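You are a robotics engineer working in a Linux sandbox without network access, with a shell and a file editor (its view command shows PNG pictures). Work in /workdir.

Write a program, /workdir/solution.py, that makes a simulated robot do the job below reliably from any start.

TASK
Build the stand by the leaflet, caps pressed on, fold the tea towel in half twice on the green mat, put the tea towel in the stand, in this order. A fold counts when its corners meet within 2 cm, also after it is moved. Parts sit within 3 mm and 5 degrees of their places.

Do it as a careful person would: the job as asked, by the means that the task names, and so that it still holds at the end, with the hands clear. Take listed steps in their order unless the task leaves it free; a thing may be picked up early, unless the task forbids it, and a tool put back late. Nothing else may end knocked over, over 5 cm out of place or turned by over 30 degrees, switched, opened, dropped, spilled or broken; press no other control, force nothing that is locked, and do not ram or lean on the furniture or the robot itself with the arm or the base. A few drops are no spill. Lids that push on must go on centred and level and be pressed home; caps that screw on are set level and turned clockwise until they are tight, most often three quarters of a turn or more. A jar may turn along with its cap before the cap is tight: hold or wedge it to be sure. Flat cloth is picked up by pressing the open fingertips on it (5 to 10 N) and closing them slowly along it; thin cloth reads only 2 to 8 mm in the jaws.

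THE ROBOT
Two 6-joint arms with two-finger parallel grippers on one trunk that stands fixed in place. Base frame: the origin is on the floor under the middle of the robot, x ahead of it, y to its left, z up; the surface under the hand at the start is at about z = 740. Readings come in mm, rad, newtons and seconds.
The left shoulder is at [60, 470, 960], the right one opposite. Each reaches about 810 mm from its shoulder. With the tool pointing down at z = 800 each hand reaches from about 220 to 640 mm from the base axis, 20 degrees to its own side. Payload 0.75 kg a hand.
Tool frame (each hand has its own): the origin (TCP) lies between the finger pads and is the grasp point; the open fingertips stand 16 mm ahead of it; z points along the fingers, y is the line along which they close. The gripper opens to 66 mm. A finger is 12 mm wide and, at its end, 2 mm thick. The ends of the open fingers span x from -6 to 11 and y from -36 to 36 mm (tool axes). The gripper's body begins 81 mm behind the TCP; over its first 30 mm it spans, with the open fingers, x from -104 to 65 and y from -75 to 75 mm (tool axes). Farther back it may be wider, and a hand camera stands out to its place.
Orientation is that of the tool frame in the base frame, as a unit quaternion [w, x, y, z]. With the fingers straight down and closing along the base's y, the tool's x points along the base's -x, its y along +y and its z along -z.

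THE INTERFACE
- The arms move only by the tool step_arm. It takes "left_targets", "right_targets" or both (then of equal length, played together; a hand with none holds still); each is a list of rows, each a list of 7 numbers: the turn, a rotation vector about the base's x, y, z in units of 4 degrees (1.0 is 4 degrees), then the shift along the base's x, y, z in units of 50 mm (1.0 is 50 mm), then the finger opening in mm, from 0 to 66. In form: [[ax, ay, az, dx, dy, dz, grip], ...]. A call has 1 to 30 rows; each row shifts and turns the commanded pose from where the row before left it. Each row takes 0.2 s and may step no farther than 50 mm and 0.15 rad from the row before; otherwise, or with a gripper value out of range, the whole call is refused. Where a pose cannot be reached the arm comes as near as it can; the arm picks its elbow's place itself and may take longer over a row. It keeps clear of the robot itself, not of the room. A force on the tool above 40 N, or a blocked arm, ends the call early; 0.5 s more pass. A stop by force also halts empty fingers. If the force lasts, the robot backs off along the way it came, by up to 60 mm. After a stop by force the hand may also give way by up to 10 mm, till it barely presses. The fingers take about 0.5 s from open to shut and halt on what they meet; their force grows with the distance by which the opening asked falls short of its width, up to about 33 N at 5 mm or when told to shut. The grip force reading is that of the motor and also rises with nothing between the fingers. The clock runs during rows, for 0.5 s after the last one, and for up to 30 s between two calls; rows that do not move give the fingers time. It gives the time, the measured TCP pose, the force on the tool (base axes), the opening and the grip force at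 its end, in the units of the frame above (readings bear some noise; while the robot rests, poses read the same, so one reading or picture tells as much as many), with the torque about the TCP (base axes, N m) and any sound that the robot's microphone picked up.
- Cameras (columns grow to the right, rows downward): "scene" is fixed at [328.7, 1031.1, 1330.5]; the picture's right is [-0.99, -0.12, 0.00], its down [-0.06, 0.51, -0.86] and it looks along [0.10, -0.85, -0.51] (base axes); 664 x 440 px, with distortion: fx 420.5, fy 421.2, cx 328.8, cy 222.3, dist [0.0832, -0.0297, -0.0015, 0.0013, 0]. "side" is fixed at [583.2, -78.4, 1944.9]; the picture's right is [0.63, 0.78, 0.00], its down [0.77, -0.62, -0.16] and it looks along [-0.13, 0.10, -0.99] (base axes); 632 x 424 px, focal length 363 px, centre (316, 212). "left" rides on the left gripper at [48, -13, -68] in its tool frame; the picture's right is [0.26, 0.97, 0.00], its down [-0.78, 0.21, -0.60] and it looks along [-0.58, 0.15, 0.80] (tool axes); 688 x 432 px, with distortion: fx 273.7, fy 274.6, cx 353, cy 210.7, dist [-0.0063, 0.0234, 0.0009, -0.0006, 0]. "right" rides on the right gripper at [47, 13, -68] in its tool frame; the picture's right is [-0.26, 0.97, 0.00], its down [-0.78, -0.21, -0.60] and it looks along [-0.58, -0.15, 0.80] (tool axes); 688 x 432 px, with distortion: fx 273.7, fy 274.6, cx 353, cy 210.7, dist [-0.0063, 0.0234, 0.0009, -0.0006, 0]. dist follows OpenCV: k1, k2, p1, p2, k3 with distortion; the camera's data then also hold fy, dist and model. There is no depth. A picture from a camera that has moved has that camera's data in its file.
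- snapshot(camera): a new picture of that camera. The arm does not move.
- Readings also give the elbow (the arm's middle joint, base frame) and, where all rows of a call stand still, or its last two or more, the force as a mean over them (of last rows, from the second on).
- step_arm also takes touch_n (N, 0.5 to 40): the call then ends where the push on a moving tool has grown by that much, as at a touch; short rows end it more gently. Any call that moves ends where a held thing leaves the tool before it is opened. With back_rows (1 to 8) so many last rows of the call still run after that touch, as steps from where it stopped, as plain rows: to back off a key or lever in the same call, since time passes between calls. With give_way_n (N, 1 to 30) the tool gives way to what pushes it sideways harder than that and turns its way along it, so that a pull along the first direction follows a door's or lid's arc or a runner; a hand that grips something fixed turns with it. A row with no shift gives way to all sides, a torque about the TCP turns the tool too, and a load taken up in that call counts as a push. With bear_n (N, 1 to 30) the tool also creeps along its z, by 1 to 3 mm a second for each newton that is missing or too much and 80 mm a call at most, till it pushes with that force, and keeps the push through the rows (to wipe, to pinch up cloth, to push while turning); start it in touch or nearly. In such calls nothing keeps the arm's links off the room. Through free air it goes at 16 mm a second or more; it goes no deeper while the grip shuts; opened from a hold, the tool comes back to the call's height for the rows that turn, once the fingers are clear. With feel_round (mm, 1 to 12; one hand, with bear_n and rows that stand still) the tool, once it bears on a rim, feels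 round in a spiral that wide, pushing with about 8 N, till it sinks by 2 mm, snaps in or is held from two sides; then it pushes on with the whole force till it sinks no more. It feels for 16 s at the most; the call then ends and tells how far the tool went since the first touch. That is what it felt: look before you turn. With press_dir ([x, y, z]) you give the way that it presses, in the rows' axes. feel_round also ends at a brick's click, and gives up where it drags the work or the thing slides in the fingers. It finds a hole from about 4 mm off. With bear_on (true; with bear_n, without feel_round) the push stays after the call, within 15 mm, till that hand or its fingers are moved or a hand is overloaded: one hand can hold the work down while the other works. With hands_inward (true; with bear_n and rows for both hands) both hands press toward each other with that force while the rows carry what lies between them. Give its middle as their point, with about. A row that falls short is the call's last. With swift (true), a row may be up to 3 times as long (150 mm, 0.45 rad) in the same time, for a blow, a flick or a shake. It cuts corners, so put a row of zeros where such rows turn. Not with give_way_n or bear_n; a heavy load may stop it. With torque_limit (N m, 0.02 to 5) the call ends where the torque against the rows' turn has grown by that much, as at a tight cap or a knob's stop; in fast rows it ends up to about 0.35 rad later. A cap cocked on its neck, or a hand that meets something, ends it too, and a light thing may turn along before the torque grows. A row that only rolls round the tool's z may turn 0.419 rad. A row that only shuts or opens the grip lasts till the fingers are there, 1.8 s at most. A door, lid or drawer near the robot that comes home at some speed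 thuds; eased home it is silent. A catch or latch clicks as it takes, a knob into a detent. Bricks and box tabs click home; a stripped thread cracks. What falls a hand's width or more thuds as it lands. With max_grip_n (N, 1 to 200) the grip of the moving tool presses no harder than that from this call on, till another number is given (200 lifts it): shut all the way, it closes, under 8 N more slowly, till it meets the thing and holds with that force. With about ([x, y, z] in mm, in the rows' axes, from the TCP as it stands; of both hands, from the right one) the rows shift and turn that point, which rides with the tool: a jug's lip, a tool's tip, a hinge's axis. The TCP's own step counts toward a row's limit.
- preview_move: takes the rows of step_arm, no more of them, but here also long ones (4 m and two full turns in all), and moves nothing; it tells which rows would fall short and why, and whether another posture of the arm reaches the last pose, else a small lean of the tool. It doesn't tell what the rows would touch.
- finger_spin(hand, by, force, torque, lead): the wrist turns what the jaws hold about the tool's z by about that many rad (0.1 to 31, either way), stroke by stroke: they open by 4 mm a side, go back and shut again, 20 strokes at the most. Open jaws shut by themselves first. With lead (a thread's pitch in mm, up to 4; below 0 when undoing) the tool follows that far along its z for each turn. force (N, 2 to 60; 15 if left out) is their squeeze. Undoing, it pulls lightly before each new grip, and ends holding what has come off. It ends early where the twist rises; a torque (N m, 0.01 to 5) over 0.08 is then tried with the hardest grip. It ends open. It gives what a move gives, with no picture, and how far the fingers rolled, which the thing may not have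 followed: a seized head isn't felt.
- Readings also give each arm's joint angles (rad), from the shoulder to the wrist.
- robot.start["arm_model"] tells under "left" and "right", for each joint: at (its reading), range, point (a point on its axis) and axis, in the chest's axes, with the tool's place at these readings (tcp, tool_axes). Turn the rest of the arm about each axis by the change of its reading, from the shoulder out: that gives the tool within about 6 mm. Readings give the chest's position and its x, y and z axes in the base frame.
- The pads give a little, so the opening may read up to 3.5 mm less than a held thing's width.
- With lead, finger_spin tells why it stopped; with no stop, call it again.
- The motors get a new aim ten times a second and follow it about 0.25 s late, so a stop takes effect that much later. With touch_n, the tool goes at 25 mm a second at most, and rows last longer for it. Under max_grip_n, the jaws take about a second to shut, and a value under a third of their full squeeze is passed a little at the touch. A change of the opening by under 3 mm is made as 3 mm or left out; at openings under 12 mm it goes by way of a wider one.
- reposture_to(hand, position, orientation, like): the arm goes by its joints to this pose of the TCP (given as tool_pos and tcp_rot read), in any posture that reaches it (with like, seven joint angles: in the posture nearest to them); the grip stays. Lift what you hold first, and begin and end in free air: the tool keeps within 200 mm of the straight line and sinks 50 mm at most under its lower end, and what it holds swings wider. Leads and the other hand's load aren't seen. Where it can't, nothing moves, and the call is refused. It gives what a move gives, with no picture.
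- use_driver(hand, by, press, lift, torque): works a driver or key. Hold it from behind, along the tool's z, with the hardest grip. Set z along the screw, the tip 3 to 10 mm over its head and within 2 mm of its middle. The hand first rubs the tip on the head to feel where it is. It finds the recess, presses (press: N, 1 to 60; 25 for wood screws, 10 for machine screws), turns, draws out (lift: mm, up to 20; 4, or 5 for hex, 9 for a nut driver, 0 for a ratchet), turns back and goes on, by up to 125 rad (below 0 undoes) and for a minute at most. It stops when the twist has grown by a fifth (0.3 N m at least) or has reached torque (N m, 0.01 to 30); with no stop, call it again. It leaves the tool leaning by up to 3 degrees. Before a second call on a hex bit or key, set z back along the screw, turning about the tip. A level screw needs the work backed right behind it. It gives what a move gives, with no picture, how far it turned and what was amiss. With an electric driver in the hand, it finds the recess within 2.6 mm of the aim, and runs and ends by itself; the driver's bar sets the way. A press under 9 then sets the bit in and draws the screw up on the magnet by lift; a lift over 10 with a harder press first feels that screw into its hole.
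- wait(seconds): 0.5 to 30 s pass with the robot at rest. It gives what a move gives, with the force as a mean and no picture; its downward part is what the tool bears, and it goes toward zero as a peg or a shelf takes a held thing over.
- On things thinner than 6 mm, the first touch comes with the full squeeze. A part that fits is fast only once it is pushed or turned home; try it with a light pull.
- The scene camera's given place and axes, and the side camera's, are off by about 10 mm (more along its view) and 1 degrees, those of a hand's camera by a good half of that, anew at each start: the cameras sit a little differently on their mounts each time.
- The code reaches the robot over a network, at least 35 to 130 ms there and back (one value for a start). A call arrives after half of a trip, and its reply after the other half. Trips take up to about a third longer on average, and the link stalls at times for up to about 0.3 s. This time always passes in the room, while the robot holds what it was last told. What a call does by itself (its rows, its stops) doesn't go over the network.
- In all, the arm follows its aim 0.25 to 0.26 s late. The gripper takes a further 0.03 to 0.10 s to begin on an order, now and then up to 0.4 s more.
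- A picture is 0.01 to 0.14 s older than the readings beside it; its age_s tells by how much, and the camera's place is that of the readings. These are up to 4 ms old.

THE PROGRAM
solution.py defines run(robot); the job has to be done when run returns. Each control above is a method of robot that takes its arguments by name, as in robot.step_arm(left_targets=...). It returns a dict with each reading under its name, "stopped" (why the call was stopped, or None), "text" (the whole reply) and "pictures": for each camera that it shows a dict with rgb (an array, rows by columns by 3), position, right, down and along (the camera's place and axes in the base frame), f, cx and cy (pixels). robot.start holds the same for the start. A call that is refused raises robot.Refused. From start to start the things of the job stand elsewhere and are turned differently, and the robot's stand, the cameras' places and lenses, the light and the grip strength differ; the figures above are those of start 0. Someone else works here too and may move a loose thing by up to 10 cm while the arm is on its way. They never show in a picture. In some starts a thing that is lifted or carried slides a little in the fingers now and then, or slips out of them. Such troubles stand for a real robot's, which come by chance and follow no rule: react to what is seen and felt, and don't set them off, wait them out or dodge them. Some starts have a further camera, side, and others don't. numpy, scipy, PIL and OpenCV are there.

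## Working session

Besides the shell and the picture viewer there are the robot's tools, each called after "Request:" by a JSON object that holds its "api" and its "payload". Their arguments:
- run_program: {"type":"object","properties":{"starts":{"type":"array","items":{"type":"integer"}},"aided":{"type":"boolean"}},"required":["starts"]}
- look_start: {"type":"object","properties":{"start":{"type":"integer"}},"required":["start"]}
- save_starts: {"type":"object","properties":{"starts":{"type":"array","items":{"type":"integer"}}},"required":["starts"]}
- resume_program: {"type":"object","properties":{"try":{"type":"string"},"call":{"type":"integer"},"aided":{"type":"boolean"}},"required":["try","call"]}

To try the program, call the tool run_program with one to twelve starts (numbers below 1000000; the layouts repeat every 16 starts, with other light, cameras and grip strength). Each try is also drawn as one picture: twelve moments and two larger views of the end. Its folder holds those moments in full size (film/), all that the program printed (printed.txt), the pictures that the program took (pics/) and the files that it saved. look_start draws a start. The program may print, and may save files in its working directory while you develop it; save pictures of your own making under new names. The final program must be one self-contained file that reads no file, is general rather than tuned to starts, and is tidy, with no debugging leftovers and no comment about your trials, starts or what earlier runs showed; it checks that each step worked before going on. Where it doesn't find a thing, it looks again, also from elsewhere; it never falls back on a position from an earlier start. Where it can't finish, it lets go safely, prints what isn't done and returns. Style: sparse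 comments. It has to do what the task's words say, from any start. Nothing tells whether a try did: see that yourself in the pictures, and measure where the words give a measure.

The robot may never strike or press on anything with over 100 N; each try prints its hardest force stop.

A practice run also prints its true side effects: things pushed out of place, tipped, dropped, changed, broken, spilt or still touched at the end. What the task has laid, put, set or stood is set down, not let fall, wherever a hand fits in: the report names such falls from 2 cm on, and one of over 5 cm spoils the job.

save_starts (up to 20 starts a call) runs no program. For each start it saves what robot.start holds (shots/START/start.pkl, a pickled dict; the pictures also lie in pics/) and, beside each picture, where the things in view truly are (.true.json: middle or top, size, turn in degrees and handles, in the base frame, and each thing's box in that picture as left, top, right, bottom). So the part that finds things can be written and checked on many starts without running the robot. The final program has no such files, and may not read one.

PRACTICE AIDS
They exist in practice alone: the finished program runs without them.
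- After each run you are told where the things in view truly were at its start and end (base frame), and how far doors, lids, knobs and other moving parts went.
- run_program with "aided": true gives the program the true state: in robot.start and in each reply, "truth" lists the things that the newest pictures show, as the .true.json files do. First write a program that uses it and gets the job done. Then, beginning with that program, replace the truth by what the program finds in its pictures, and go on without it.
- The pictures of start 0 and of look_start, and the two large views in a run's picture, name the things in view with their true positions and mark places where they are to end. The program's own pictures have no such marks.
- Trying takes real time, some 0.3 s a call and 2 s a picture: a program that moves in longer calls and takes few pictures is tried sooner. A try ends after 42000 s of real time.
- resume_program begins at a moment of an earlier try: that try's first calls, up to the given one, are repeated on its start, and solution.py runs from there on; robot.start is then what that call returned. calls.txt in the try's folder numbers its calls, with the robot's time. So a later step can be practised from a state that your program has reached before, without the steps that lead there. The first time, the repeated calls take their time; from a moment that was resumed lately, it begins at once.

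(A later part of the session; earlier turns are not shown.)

```bash
cd /workdir && cat src/h_towel.py
```

```text
# ---------------------------------------------------------------- the towel

P = dict(aside=12, ahead=18, roll=15, depth=7.5, scoop2=36, hem2=28, aside2=12, pitch2=32, open2=50, lift2=245, lead2=2, taut2=8)  #dev
PINCH = 48.0
STAND_BOX = [list(itertools.product(np.linspace(-146, 146, 9), (-116, 116), (-12, 0)))]
BUILT_BOX = [list(itertools.product(np.linspace(-146, 146, 9), (-116, 116), (-12, WOOD_TOP)))]
HALF_WIDTH = 66.0


def over(arm, point, heading, pitch=0.0, roll=0.0):
    """The fingertips at point, the hand leaning as far as its reach asks for."""
    point = np.asarray(point, float)
    pose = frame(point, spin(toward(heading) * roll)) @ tip_pose(np.zeros(3), heading, pitch)
    return leaned(arm, pose, point, 0.12)


def tips(arm):
    return apply(arm.pose, TIP * UP)


class Folder(Builder):
    """Folds the towel and lays it in the stand."""

    def cloth(self, shots):
        box = BUILT_BOX if self.built else STAND_BOX
        return ClothView([shot.without(box, self.stand) for shot in shots], self.mat)

    def look_over_mat(self, places, tag):
        shots = []
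        for arm in self.arms:
            shots += [self.look(arm, np.array([x, self.mat[1, 3] + arm.side * 160, CLOTH]), 0, 340, 12, 8, tag) for x in places]
            self.rest(arm)
        return self.cloth(shots)

    def lane(self):
        """The y at which the open towel lies on the mat, clear of the stand."""
        return max(self.mat[1, 3] + np.clip(-self.mat[1, 3], -30, 30), apply(self.stand, STAND_BOX[0])[:, 1].max() + 230)

    def square_towel(self):
        """Slides the open towel until both of its far corners are in reach; returns its pose."""
        for attempt in range(3):
            towel, share = self.look_over_mat((310, 460, 600), 'towel').whole(TOWEL)
            home = frame([min(towel[0, 3], max(390, self.mat[0, 3] - 78)), self.lane(), CLOTH])
            say('TOWEL', towel[:3, 3], float(deg(bearing(towel[:, 0]))), float(share), 'home', home[:3, 3]); peek(self, 'towel')  #dev
            if share < 0.4:
                raise Trouble('the towel does not lie open')
            spots = {arm: np.array([-65.0, arm.side * 140, 0]) for arm in self.arms}
            pulls = {arm: (apply(towel, spot), apply(home, spot)) for arm, spot in spots.items()}
            if attempt == 2 or max(norm(b - a) for a, b in pulls.values()) < 20:
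                return towel
            self.drag(pulls, 0, 5)

    def pinch_corner(self, arm, towel):
        """Pinches up the far corner on the arm's side; returns the hand's pitch."""
        corner = towel @ frame([TOWEL[0], arm.side * TOWEL[1], 0])
        shot = self.look(arm, apply(corner, [-25, -arm.side * 25, 0]), 0, 210, 13, 12, 'corner')
        corner, share = self.cloth([shot]).corner(corner, arm.side, (50, 50), 40)
        say('CORNER', arm.name, corner[:3, 3], float(deg(bearing(corner[:, 0]))), float(share))  #dev
        if share < 0.6:
            raise Trouble('a corner of the towel is not where it was')
        heading, inward = bearing(corner[:, 0]), -arm.side * corner[:3, 1]
        end = apply(corner, [-P['ahead'], 0, 0]) + (P['aside'] + PINCH) * inward
        pitch = least_pitch(arm, end - 8 * corner[:3, 0], heading)
        end -= 18 * pitch * corner[:3, 0]
        start = end - (PINCH / 2 - 1) * inward
        self.travel(arm, tip_pose(start + 70 * UP, heading, pitch), tip_pose(start + 9 * UP, heading, pitch), opening=PINCH)
        self.settle(arm, within=2)
        self.move(arm, tip_pose(start - 6 * UP, heading, pitch), speed=30)
        self.move_together({arm: [tip_pose(end - 6 * UP, heading, pitch)]}, speed=12, pressing=True, grips={arm: 0})
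        self.jaws(arm, 0, 2)
        say('PINCH', arm.name, float(deg(pitch)), arm.opening, arm.force, (arm.pose - arm.goal)[:3, 3])  #dev
        self.move(arm, tip_pose(end + 14 * UP, heading, pitch), speed=60)
        if arm.opening < 1:
            raise Trouble(f'the {arm.name} hand missed the towel')
        return pitch

    def far_corners(self, edge, legs, reach, tag):
        """The corners at both ends of a far edge as each hand sees them from where it is, and how well."""
        found = [self.cloth([self.shoot(arm, tag)]).corner(edge @ frame([0, arm.side * TOWEL[1], 0]), arm.side, legs, reach, 6)
                 for arm in self.arms]
        corners, shares = np.array([corner[:3, 3] for corner, _ in found]), np.array([share for _, share in found])
        c = peek(self, tag); say('FAR', tag, corners[:, :2].ravel(), shares, *([] if c is None else ['lower', (corners - c[[0, 1]])[:, :2].ravel(), 'top', (corners - c[[3, 2]])[:, :2].ravel()]))  #dev
        return corners, shares

    def fold_lengthwise(self):
        """Lifts the towel by its far corners, lays half of it toward the robot and the other half back over it."""
        towel = self.square_towel()
        pitches = {arm: self.pinch_corner(arm, towel) for arm in self.arms}
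        span, length = norm((self.left.goal - self.right.goal)[:2, 3]), 2 * TOWEL[0] - P['ahead']
        edge = frame([self.mat[0, 3] - 12, self.lane() - 10, CLOTH])

        def both(*stops):
            """Each stop: where the held edge is, from where it is to end, its height and the added pitch and roll."""
            return {arm: [over(arm, apply(edge, [x - P['ahead'], arm.side * span / 2, height]), bearing(edge[:, 0]),
                               min(pitch + rad(lean), rad(38)), arm.side * rad(roll)) for x, height, lean, roll in stops]
                    for arm, pitch in pitches.items()}

        lift = both((95, length, 35, 0))
        self.move_together({arm: [shifted(arm.goal, [-40, 0, 120])] + lift[arm] for arm in self.arms}, speed=120)
        for _ in range(8):
            span += 8
            self.move_together(both((95, length, 35, 0)))
            reached = (tips(self.left) - tips(self.right))[1]
            if span - reached > 4:
                break
        span = reached
        say('span', span, self.left.opening, self.right.opening); peek(self, 'hang')  #dev
        self.move_together(both((75, length - 70, 30, 0), (-20, 145, 15, 0), (-104, 140, 5, 0)), speed=80)
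        edge = shifted(edge, [-8, 12, 0])
        stops = (-80, 80, 25, 0), (-35, 44, 35, 0)
        for look in range(4):
            self.move_together(both(*stops), speed=80)
            expected = apply(edge, [[0, TOWEL[1], 0], [0, -TOWEL[1], 0]])
            corners, shares = self.far_corners(edge, (16, 30), 40, 'edge')
            corners = np.where(shares[:, None] > 0.45, corners, expected + 6 * edge[:3, 0])
            edge = frame(corners.mean(0), rz(bearing(corners[0] - corners[1]) - np.pi / 2))
            if look and shares.min() > 0.45:
                break
            stops = (-10, 28, 28, 0),
        self.move_together(both((0, 24, 5, P['roll']), (1, 8, 0, P['roll'] / 2)), speed=60)
        for arm in self.arms: self.shoot(arm, 'low')  #dev
        self.move_together(both((1, -2, 0, 0)), speed=30)
        span += 54
        self.move_together(both((1, -2, 0, 0)), speed=20, pressing=True, grips=dict.fromkeys(self.arms, PINCH))
        say('released', edge[:2, 3], float(deg(bearing(edge[:, 0]))), *[(arm.pose - arm.goal)[:3, 3] for arm in self.arms])  #dev
        self.move_together({arm: [raised(arm.pose, 15), leaned(arm, raised(arm.goal, 130))] for arm in self.arms}, speed=80)
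        peek(self, 'laid1')  #dev
        return edge

    def slide(self, start, end, spots):
        """Presses the fingertips on spots of the towel, {arm: spot}, and takes it from one level pose to another."""
        def poses(height, *shares):
            return {arm: [over(arm, apply(blend(start, end, share), spot) + height * UP, 0) for share in shares]
                    for arm, spot in spots.items()}

        for arm in spots:
            self.travel(arm, *poses(45, 0)[arm], *poses(14, 0)[arm], opening=0)
        self.move_together(poses(-2, 0), speed=30)
        self.move_together(poses(-2, 0.25, 0.5, 0.75, 1), speed=50, pressing=True)
        lags = {arm: at_height(apply(arm.goal, TIP * UP) - tips(arm), 0) for arm in spots}
        self.move_together({arm: [shifted(arm.goal, lag)] for arm, lag in lags.items()}, speed=50, pressing=True)
        say('   slide', *lags.values(), *[tips(arm) - apply(end, spot) for arm, spot in spots.items()])  #dev
        self.move_together({arm: [raised(arm.pose, 15)] + poses(70, 1)[arm] for arm in spots}, speed=80)
        for arm in spots:
            self.rest(arm)

    def measure_end(self, arm, guess, side):
        """The end of the folded towel near guess, with x pointing out of it, going by its corner on that side."""
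        spot = apply(guess, [-15, 20 * side, 0])
        shot = self.look(arm, spot, arm.natural_heading(spot), 250, 13, 12, 'end')
        corner, share = self.cloth([shot]).corner(guess @ frame([0, side * HALF_WIDTH, 0]), side, (110, 70), 45)
        say('END', arm.name, corner[:3, 3], float(deg(bearing(corner[:, 0]))), float(share)); peek(self, 'end')  #dev
        if share < 0.4:
            raise Trouble('an end of the towel is not where it was')
        return corner @ frame([0, -side * HALF_WIDTH, 0])

    def scoop(self, hands, inward, opening, layers):
        """Gathers all layers at an edge: one finger pins them and the other sweeps in along the mat.

        hands is {arm: (spot on the edge, heading, pitch)}.
        """
        tilt = spin(np.cross(inward, UP) * np.arctan2(layers, opening))

        def poses(width, height, back=0.0):
            return {arm: [frame(spot + (opening - 6) * inward + (layers - 1 + height) * UP - back * toward(heading), tilt)
                          @ tip_pose(-width / 2 * inward, heading, pitch)] for arm, (spot, heading, pitch) in hands.items()}

        for arm in hands:
            self.travel(arm, *poses(opening, 60, 30)[arm], opening=opening)
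        self.move_together(poses(opening, 9), speed=60)
        self.settle(*hands, within=2)
        self.move_together(poses(opening, -P['depth']), speed=30)
        say('   on end', *[tips(arm) - poses(opening, 0)[arm][0] [:3] @ [0, 0, TIP, 1] for arm in hands]); peek(self, 'onend')  #dev
        self.follow(poses(0, -P['depth']), speed=12, pressing=True, grips=dict.fromkeys(hands, 0))
        self.send({arm: [arm.aim] * 2 for arm in hands})
        say('SCOOP', *[np.r_[arm.opening, arm.force, tips(arm) - poses(0, 0)[arm][0][:3] @ [0, 0, TIP, 1]] for arm in hands]); peek(self, 'scooped')  #dev
        self.move_together(poses(0, 15), speed=60)
        for arm in hands:
            if arm.opening < 1:
                raise Trouble(f'the {arm.name} hand missed the towel')

    def fold_across(self, edge):
        """Turns the strip until both hands can take one end, and lays that end on the other.

        Returns the open end, with x pointing out of it, and the side on which the corners lie.
        """
        side = 1 if self.mat[1, 3] > -45 else -1
        lead = self.left if side > 0 else self.right
        turned = frame([self.mat[0, 3] - 8, max(self.lane() + 10, self.mat[1, 3] + 30), CLOTH], rz(side * rad(45)))
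        self.slide(edge @ frame([-HALF_WIDTH, 0, 0]), turned, {arm: [20, arm.side * 130, 0] for arm in self.arms})
        peek(self, 'turned')  #dev
        near = self.measure_end(lead, turned @ frame([0, side * TOWEL[1], 0], rz(side * np.pi / 2)), -side) @ HALF_TURN
        pitch, hem, aside = rad(P['pitch2']), P['hem2'], HALF_WIDTH - P['aside2']

        def heading(arm, at):
            return bearing(at[:, 0]) - arm.side * np.pi / 2

        def both(at, *stops):
            """Each stop: where the held end is from at, and its height."""
            return {arm: [over(arm, apply(at, [x - hem, arm.side * (aside + (P['lead2'] if arm is lead else P['taut2'])), height]),
                               heading(arm, at), pitch) for x, height in stops] for arm in self.arms}

        self.scoop({arm: (apply(near, [0, arm.side * aside, 0]), heading(arm, near), pitch) for arm in self.arms},
                   near[:3, 0], P['scoop2'], 2)
        self.move_together(both(near, (2 * hem, 120), (2 * hem, P['lift2'])), speed=100)
        peek(self, 'lifted')  #dev
        far = near @ frame([245, 0, 0])
        self.move_together(both(far, (-180, 175)), speed=80)
        for stops in ((-120, 150),), ((-60, 90), (-35, 48)):
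            self.move_together(both(far, *stops), speed=80)
            view = self.cloth([self.shoot(arm, 'far') for arm in self.arms])
            corner, share = view.corner(far @ frame([0, side * HALF_WIDTH, 0]), side, (100, 25), 45)
            c = peek(self, 'far'); say('FAR', corner[:3, 3], float(deg(bearing(corner[:, 0]) - bearing(near[:, 0]))), float(share), apply(inverse(near), corner[:3, 3]))  #dev
            if share > 0.45:
                far = corner @ frame([0, -side * HALF_WIDTH, 0])
        self.move_together(both(far, (-4, 20), (0, 10)), speed=60)
        self.move_together(both(far, (0, -1)), speed=30)
        say('   pinned', *[np.r_[apply(inverse(far), tips(arm)), deg(np.arcsin(arm.pose[2, 1]))] for arm in self.arms]); peek(self, 'laid')  #dev
        self.move_together(both(far, (P['open2'] / 2, -1)), speed=20, pressing=True, grips=dict.fromkeys(self.arms, P['open2']))
        self.send({arm: [arm.aim] * 3 for arm in self.arms})
        peek(self, 'opened')  #dev
        self.move_together({arm: [raised(arm.pose, 15), leaned(arm, shifted(arm.goal, -110 * arm.goal[:3, 2]))] for arm in self.arms}, speed=80)
        for arm in self.arms:
            self.rest(arm)
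        c = peek(self, 'fold2'); say('FOLD2', *([] if c is None else [apply(inverse(corner), c).round().tolist()]))  #dev
        return far, side
```

```bash
cd /workdir && cat src/a_geom.py src/b_arm.py
```

```text
"""Builds the tea towel stand, folds the towel twice and lays it in the stand.

Lengths are in mm. Poses are 4 x 4 matrices in the base frame.
"""
import copy
import functools
import itertools

import cv2
import numpy as np
from scipy.optimize import least_squares
from scipy.spatial.transform import Rotation

import pickle, time, traceback  #dev
LOG = open('log.txt', 'w') if __name__ != 'sol' else None  #dev
KEPT = []  #dev
def say(*a):  #dev
    with np.printoptions(precision=2, suppress=True, linewidth=250):  #dev
        print(*[round(x, 2) if isinstance(x, float) else x for x in a], file=LOG, flush=True)  #dev
def keep(*a):  #dev
    if LOG:  #dev
        with open('log.pkl', 'ab') as f:  #dev
            pickle.dump(a, f)  #dev

TABLE = 740.0
UP = np.array([0.0, 0.0, 1.0])
rad, deg, norm = np.radians, np.degrees, np.linalg.norm


class Trouble(Exception):
    """A step that did not work."""


# ---------------------------------------------------------------- geometry

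def rx(a):
    c, s = np.cos(a), np.sin(a)
    return np.array([[1, 0, 0], [0, c, -s], [0, s, c]])


def ry(a):
    c, s = np.cos(a), np.sin(a)
    return np.array([[c, 0, s], [0, 1, 0], [-s, 0, c]])


def rz(a):
    c, s = np.cos(a), np.sin(a)
    return np.array([[c, -s, 0], [s, c, 0], [0, 0, 1]])


def spin(vector):
    return cv2.Rodrigues(np.asarray(vector, float))[0]


def turn_of(matrix):
    return Rotation.from_matrix(matrix[:3, :3]).as_rotvec()


def frame(position=(0, 0, 0), axes=np.eye(3)):
    pose = np.eye(4)
    pose[:3, :3], pose[:3, 3] = axes, position
    return pose


def inverse(pose):
    return frame(-pose[:3, :3].T @ pose[:3, 3], pose[:3, :3].T)


def apply(pose, points):
    return np.asarray(points, float) @ pose[:3, :3].T + pose[:3, 3]


def shifted(pose, by):
    return frame(pose[:3, 3] + by, pose[:3, :3])


def raised(pose, by):
    return shifted(pose, by * UP)


def blend(a, b, share):
    axes = spin(share * turn_of(b @ inverse(a))) @ a[:3, :3]
    return frame(a[:3, 3] + share * (b[:3, 3] - a[:3, 3]), axes)


def unit(vector):
    return vector / max(norm(vector), 1e-9)


def wrap(angle, period=2 * np.pi):
    return (angle + period / 2) % period - period / 2


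def bearing(vector):
    return np.arctan2(vector[1], vector[0])


def toward(angle):
    return np.array([np.cos(angle), np.sin(angle), 0.0])


def at_height(point, z):
    return np.array([point[0], point[1], z])


def tool_pose(position, heading, pitch=0.0, roll=0.0):
    """Fingers down; the hand camera looks along heading, and pitch leans the fingers that way."""
    return frame(position, rz(heading) @ rx(roll) @ ry(np.pi - pitch))


def heading_of(pose):
    return bearing(pose[:3, 1]) - np.pi / 2


# ---------------------------------------------------------------- arms

UPPER_ARM, FOREARM, HAND = np.array([59.6, 0.0, 300.0]), 300.0, 199.8
TIP = 16.0
OPEN = 66.0
SIDEWAYS = [0, 3, 5]
JOINT_LOW = np.array([-2.0, -1.6, 0.45, -2.6, 0.15, -2.9])
JOINT_HIGH = np.array([2.0, 1.17, 2.95, 2.6, 2.1, 2.9])
FRICTION, LOAD_FRICTION = rad([0.33, 0.1, 0.38, 0.15, 0.1, 0.2]), rad([0, 0.08, 0, 0, 0, 0])
SAG = rad([0.0, 0.13, 0.085, 0.0, 0.0, 0.0])
GIVE = rad([0.25, 0.25, 0.25, 0.8, 0.6, 0.8])


class Arm:
    """Kinematics, calibration and friction state of one arm."""

    def __init__(self, name, start):
        self.name = name
        self.side = 1 if name == 'left' else -1
        self.shoulder = np.array(start['arm_model'][name]['point'][1]) + start['chest position']
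        self.errors = np.zeros(16)
        self.tint = np.ones(3, np.float32)
        self.grip = OPEN
        self.update(start)
        self.aim = self.read.copy()
        self.slack = np.zeros(6)
        self.goal = self.pose
        self.mount = inverse(self.fk(self.read)) @ camera_pose(start['pictures'][name])

    def update(self, reply):
        w, x, y, z = reply[self.name + '_tcp_rot']
        axes = Rotation.from_quat([x, y, z, w]).as_matrix()
        self.read = self.ik(frame(reply[self.name + '_tool_pos'], axes))
        self.opening = reply[self.name + '_grip_width']
        self.force = np.array(reply[self.name + '_contact_force'])

    def fk(self, q):
        upper = rz(q[0]) @ ry(q[1])
        fore = upper @ ry(q[2])
        axes = fore @ rz(q[3]) @ ry(q[4]) @ rz(q[5])
        return frame(self.shoulder + upper @ UPPER_ARM + FOREARM * fore[:, 2] + HAND * axes[:, 2], axes)

    def ik(self, pose):
        wrist = pose[:3, 3] - HAND * pose[:3, 2] - self.shoulder
        upper, crook = norm(UPPER_ARM), np.arctan2(UPPER_ARM[0], UPPER_ARM[2])
        bend = np.arccos(np.clip((wrist @ wrist - upper ** 2 - FOREARM ** 2) / (2 * upper * FOREARM), -1, 1))
        waist = bearing(wrist)
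        lift = (np.arctan2(norm(wrist[:2]), wrist[2]) - crook
                - np.arctan2(FOREARM * np.sin(bend), upper + FOREARM * np.cos(bend)))
        rest = (rz(waist) @ ry(lift + bend + crook)).T @ pose[:3, :3]
        return np.array([waist, lift, bend + crook, bearing(rest[:, 2]),
                         np.arccos(np.clip(rest[2, 2], -1, 1)), np.arctan2(rest[2, 1], -rest[2, 0])])

    def margin(self, pose):
        """How far the nearest joint is from its limit at this pose; below zero it is out of reach."""
        q = self.ik(pose)
        return min((q - JOINT_LOW).min(), (JOINT_HIGH - q).min())

    @staticmethod
    def load(q):
        """Rough gravity torque on each joint, N m."""
        fore = ry(q[1] + q[2])
        hand = fore @ rz(q[3]) @ ry(q[4])
        lever = np.cross(hand[:, 2], -0.7 * UP)
        elbow = lever[1] + 4.1 * fore[0, 2]
        shoulder = elbow + 0.024 * (ry(q[1]) @ UPPER_ARM)[0]
        return np.array([0.0, shoulder, elbow, lever @ fore[:, 2], lever @ hand[:, 1], 0.0])

    def offsets(self, q, errors=None):
        errors = self.errors if errors is None else errors
        flex = np.r_[0, errors[12:16], 0] * (self.load(q) - [0, 8, 4, 0, 0, 0])
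        return rad(errors[:6] + flex)

    def true_camera(self, q, errors=None):
        errors = self.errors if errors is None else errors
        mount = frame(self.mount[:3, 3] + errors[6:9], spin(rad(errors[9:12])) @ self.mount[:3, :3])
        return self.fk(q + self.offsets(q, errors)) @ mount

    @property
    def pose(self):
        return self.fk(self.read + self.offsets(self.read))

    def reading_for(self, pose):
        q = self.ik(pose)
        return q - self.offsets(q)

    def lag(self, q, slack):
        """How far the joints rest from their aim after moving in the directions slack (-1 to 1)."""
        load = self.load(q)
        return SAG * load - slack * (FRICTION + LOAD_FRICTION * np.abs(load))

    def pushing(self, q, force):
        """The aim with which the arm stands at q and pushes straight down with that force."""
        torque = np.array([(self.fk(q) - self.fk(q + 1e-3 * joint))[2, 3] for joint in np.eye(6)]) * force
        return q + GIVE * torque - self.lag(q, np.clip(torque, -1, 1))

    def natural_heading(self, point):
        return bearing(point - self.shoulder)


def camera_pose(picture):
    axes = np.array([picture['right'], picture['down'], picture['along']], float).T
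    return frame(picture['position'], Rotation.from_matrix(axes).as_matrix())


class Rig:
    """Moves the arms to true poses and takes pictures."""

    def __init__(self, robot):
        self.robot = robot
        self.left, self.right = Arm('left', robot.start), Arm('right', robot.start)
        self.arms = (self.left, self.right)
        self.clock = 0.0  #dev
        self.calls = 0  #dev
        self.truth = robot.start.get('truth')  #dev

    def note(self, reply):
        for arm in self.arms:
            arm.update(reply)
        self.clock = reply['clock']  #dev
        self.calls += 1  #dev
        self.reply = reply  #dev
        return reply

    def resync(self, arm, pose=None):
        """Gives the arm an absolute aim, after a call that left the aim unknown."""
        if pose is not None:
            arm.goal = pose
        q = arm.reading_for(arm.goal)
        arm.slack = np.clip((q - arm.read) / rad(0.3), -1, 1)
        arm.aim = q - arm.lag(q, arm.slack)
        aim = arm.fk(arm.aim)
        x, y, z, w = Rotation.from_matrix(aim[:3, :3]).as_quat()
        self.note(self.robot.reposture_to(hand=arm.name, position=aim[:3, 3].tolist(), orientation=[w, x, y, z]))

    def send(self, aims, grips=None, **options):
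        """Plays joint aims, {arm: [q, ...]}, ramping to any new grips; returns why it was stopped, if it was."""
        count = len(next(iter(aims.values())))
        widths = {arm: np.linspace(arm.grip, (grips or {}).get(arm, arm.grip), count + 1)[1:] for arm in aims}
        for first in range(0, count, 30):
            rows, part = {}, slice(first, first + 30)
            for arm, path in aims.items():
                poses = [arm.fk(q) for q in [arm.aim] + path[part]]
                rows[arm.name + '_targets'] = [
                    [*(deg(turn_of(b @ inverse(a))) / 4).tolist(), *((b - a)[:3, 3] / 50).tolist(), float(width)]
                    for a, b, width in zip(poses, poses[1:], widths[arm][part])]
                arm.aim, arm.grip = path[part][-1], widths[arm][part][-1]
            reply = self.note(self.robot.step_arm(**rows, **options))
            keep('step', self.calls, [(a.name, a.aim.copy(), a.read.copy(), a.force, np.array(reply[a.name + '_moment']), reply.get(a.name + '_mean force'), a.slack.copy()) for a in aims])  #dev
            if reply['stopped'] or 'out of reach' in reply['text']:
                say('   STOP', reply['stopped'], [l for l in reply['text'].split('\n') if 'reach' in l])  #dev
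                for arm in aims:
                    arm.aim, arm.goal = arm.read.copy(), arm.pose
                return reply['stopped'] or 'out of reach'
        return None

    def follow(self, paths, speed=180.0, pressing=False, **options):
        """Moves along {arm: [pose, ...]} together, easing in and out."""
        paths = {arm: [arm.goal] + path for arm, path in paths.items()}
        spans = np.max([[max(norm((b - a)[:3, 3]), 270 * norm(turn_of(b @ inverse(a))), 1e-3)
                         for a, b in zip(path, path[1:])] for path in paths.values()], axis=0)
        marks = np.r_[0, np.cumsum(spans)]
        top = min(speed, 180.0) * 0.2
        steps = []
        while sum(steps) < marks[-1]:
            steps.insert(0, min(top, 6.0 * 2 ** min(len(steps), 4)))
        if len(steps) > 3:
            steps = [steps[0] / 2] + steps
        places = np.interp(np.cumsum(steps) / sum(steps) * marks[-1], marks, np.arange(len(marks)))
        aims, slacks = {}, {}
        for arm, path in paths.items():
            aims[arm] = []
            last, slack = arm.reading_for(path[0]), arm.slack
            for place in places:
                k = min(int(place), len(spans) - 1)
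                pose = blend(path[k], path[k + 1], place - k)
                q = arm.reading_for(pose)
                if arm.margin(pose) < min(-0.06, arm.margin(path[0]) - 0.01) or abs(q[5] - last[5]) > 1:
                    raise Trouble(f'the {arm.name} arm cannot reach {pose[:3, 3].round()}')
                slack = np.clip(slack + (q - last) / rad(0.1), -1, 1)
                if pressing:
                    slack[1] = max(slack[1], 0.3)
                last = q
                aims[arm].append(q - arm.lag(q, slack))
            slacks[arm] = slack
        aims = self.within_limits(aims)
        for arm, path in paths.items():
            arm.goal, arm.slack = path[-1], slacks[arm]
        return self.send(aims, **options)

    @staticmethod
    def within_limits(aims):
        """Splits the rows that would step too far."""
        out = {arm: [] for arm in aims}
        for row in zip(*aims.values()):
            lasts = [out[arm][-1] if out[arm] else arm.aim for arm in aims]
            pairs = [(arm.fk(a), arm.fk(b)) for arm, a, b in zip(aims, lasts, row)]
            parts = int(max(max(norm((b - a)[:3, 3]) / 47, norm(turn_of(b @ inverse(a))) / 0.143) for a, b in pairs)) + 1
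            for arm, a, b in zip(aims, lasts, row):
                out[arm] += [a + (b - a) * (k + 1) / parts for k in range(parts)]
        return out

    def move(self, arm, *poses, speed=180.0):
        """A free move; a wide turn of the wrist goes the way that its joint allows."""
        path = [arm.goal]
        for pose in poses:
            start, roll = path[-1], (arm.ik(path[-1])[5], arm.ik(pose)[5])
            if abs(roll[1] - roll[0]) > 1.5:
                for share in (0.25, 0.5, 0.75):
                    fingers = unit(start[:3, 2] + share * (pose[:3, 2] - start[:3, 2]))
                    axes = spin(np.cross(start[:3, 2], fingers)) @ start[:3, :3]
                    q = arm.ik(frame(blend(start, pose, share)[:3, 3], axes))
                    path.append(arm.fk(np.r_[q[:5], roll[0] + share * (roll[1] - roll[0])]))
            path.append(pose)
        self.move_together({arm: path[1:]}, speed)

    def move_together(self, paths, speed=180.0, **options):
        stopped = self.follow(paths, speed, **options)
        if stopped:
            for arm in paths:
                self.resync(arm, arm.pose)
            raise Trouble(f'a move was stopped: {stopped}')

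    def settle(self, *arms, within=1.0, tries=5):
        """Works off what friction left of the way to the goal."""
        for _ in range(tries):
            aims = {}
            for arm in arms:
                miss = arm.goal @ inverse(arm.pose)
                if max(norm((arm.goal - arm.pose)[:3, 3]), 130 * norm(turn_of(miss))) < within:
                    continue
                q = arm.reading_for(arm.goal)
                due = np.abs(q - arm.read) > within * rad([0.055, 0.055, 0.08, 0.15, 0.15, 0.2])
                way = np.sign(q - arm.read)
                onward = due & (way * arm.slack > 0.99)
                arm.slack = np.where(due, way, arm.slack)
                aim = np.where(onward, arm.aim + q - arm.read, np.where(due, q - arm.lag(q, 0.85 * arm.slack), arm.aim))
                aims[arm] = [(arm.aim + aim) / 2, aim]
            if not aims or self.send(aims):
                break
            say('      settle', *[np.r_[(a.goal - a.pose)[:3, 3], deg(turn_of(a.goal @ inverse(a.pose)))] for a in aims])  #dev

    def home_in(self, arm, pose, within=0.35, tries=14):
        """Comes down onto pose again and again, each time with only the joints that are still off."""
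        want = arm.reading_for(pose)
        out, radius = toward(want[0]), norm((pose[:3, 3] - arm.shoulder)[:2])
        away = rad([0.6, -1.2, -1.3, 0.8, 2.5, 1.0])
        lag, back = arm.lag(want, -np.sign(away)), arm.lag(want, np.sign(away))
        moving, count, still = np.ones(6, bool), np.zeros(6), arm.aim
        for attempt in range(tries):
            rows = [want + away - back] * 2 + [want + share * away - lag for share in (0.5, 0.15, 0)]
            if self.send({arm: [np.where(moving, row, still) for row in rows]}):
                raise Trouble('the hand was stopped above the stand')
            count += moving
            lag += moving * (arm.read - arm.aim - lag) / np.minimum(count, 3)
            still = arm.aim.copy()
            still[SIDEWAYS] = (arm.read - (lag + back) / 2)[SIDEWAYS]
            miss, turn = apply(pose, TIP * UP) - apply(arm.pose, TIP * UP), turn_of(pose @ inverse(arm.pose))[2]
            allowed = within * (1 + 0.08 * attempt)
            swing = miss @ np.cross(UP, out)
            moving[0] = abs(swing) > allowed
            moving[[1, 2, 4]] = abs(miss @ out) > 1.3 * allowed or abs(miss[2]) > 2
            want[0] = arm.read[0] + moving[0] * swing / radius
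            twist = turn - (want[0] - arm.read[0])
            moving[3], moving[5] = False, 130 * abs(twist) > allowed
            want[5] = arm.read[5] - twist
            say('      home', np.array([miss @ out, swing, miss[2], deg(turn)]), moving.astype(int))  #dev
            if not moving.any():
                break
        arm.goal, arm.slack = arm.pose, -np.sign(away)
        arm.slack[SIDEWAYS] = 0
        return still - arm.read

    def jaws(self, arm, opening, rows=1, **options):
        arm.grip = opening
        self.send({arm: [arm.aim] * rows}, **options)
        return arm.opening

    def shoot(self, arm, tag=''):
        reply = self.robot.snapshot(camera=arm.name)
        picture = reply['pictures'][arm.name]
        self.truth = reply.get('truth')  #dev
        shot = Shot(picture, arm)
        say('   shot', self.calls + 1, arm.name, tag, 't', self.clock, arm.pose[:3, 3])  #dev
        self.calls += 1  #dev
        keep('shot', self.calls, tag, arm.name, picture, arm.errors.copy(), arm.mount, arm.opening, self.truth)  #dev
        return shot
```

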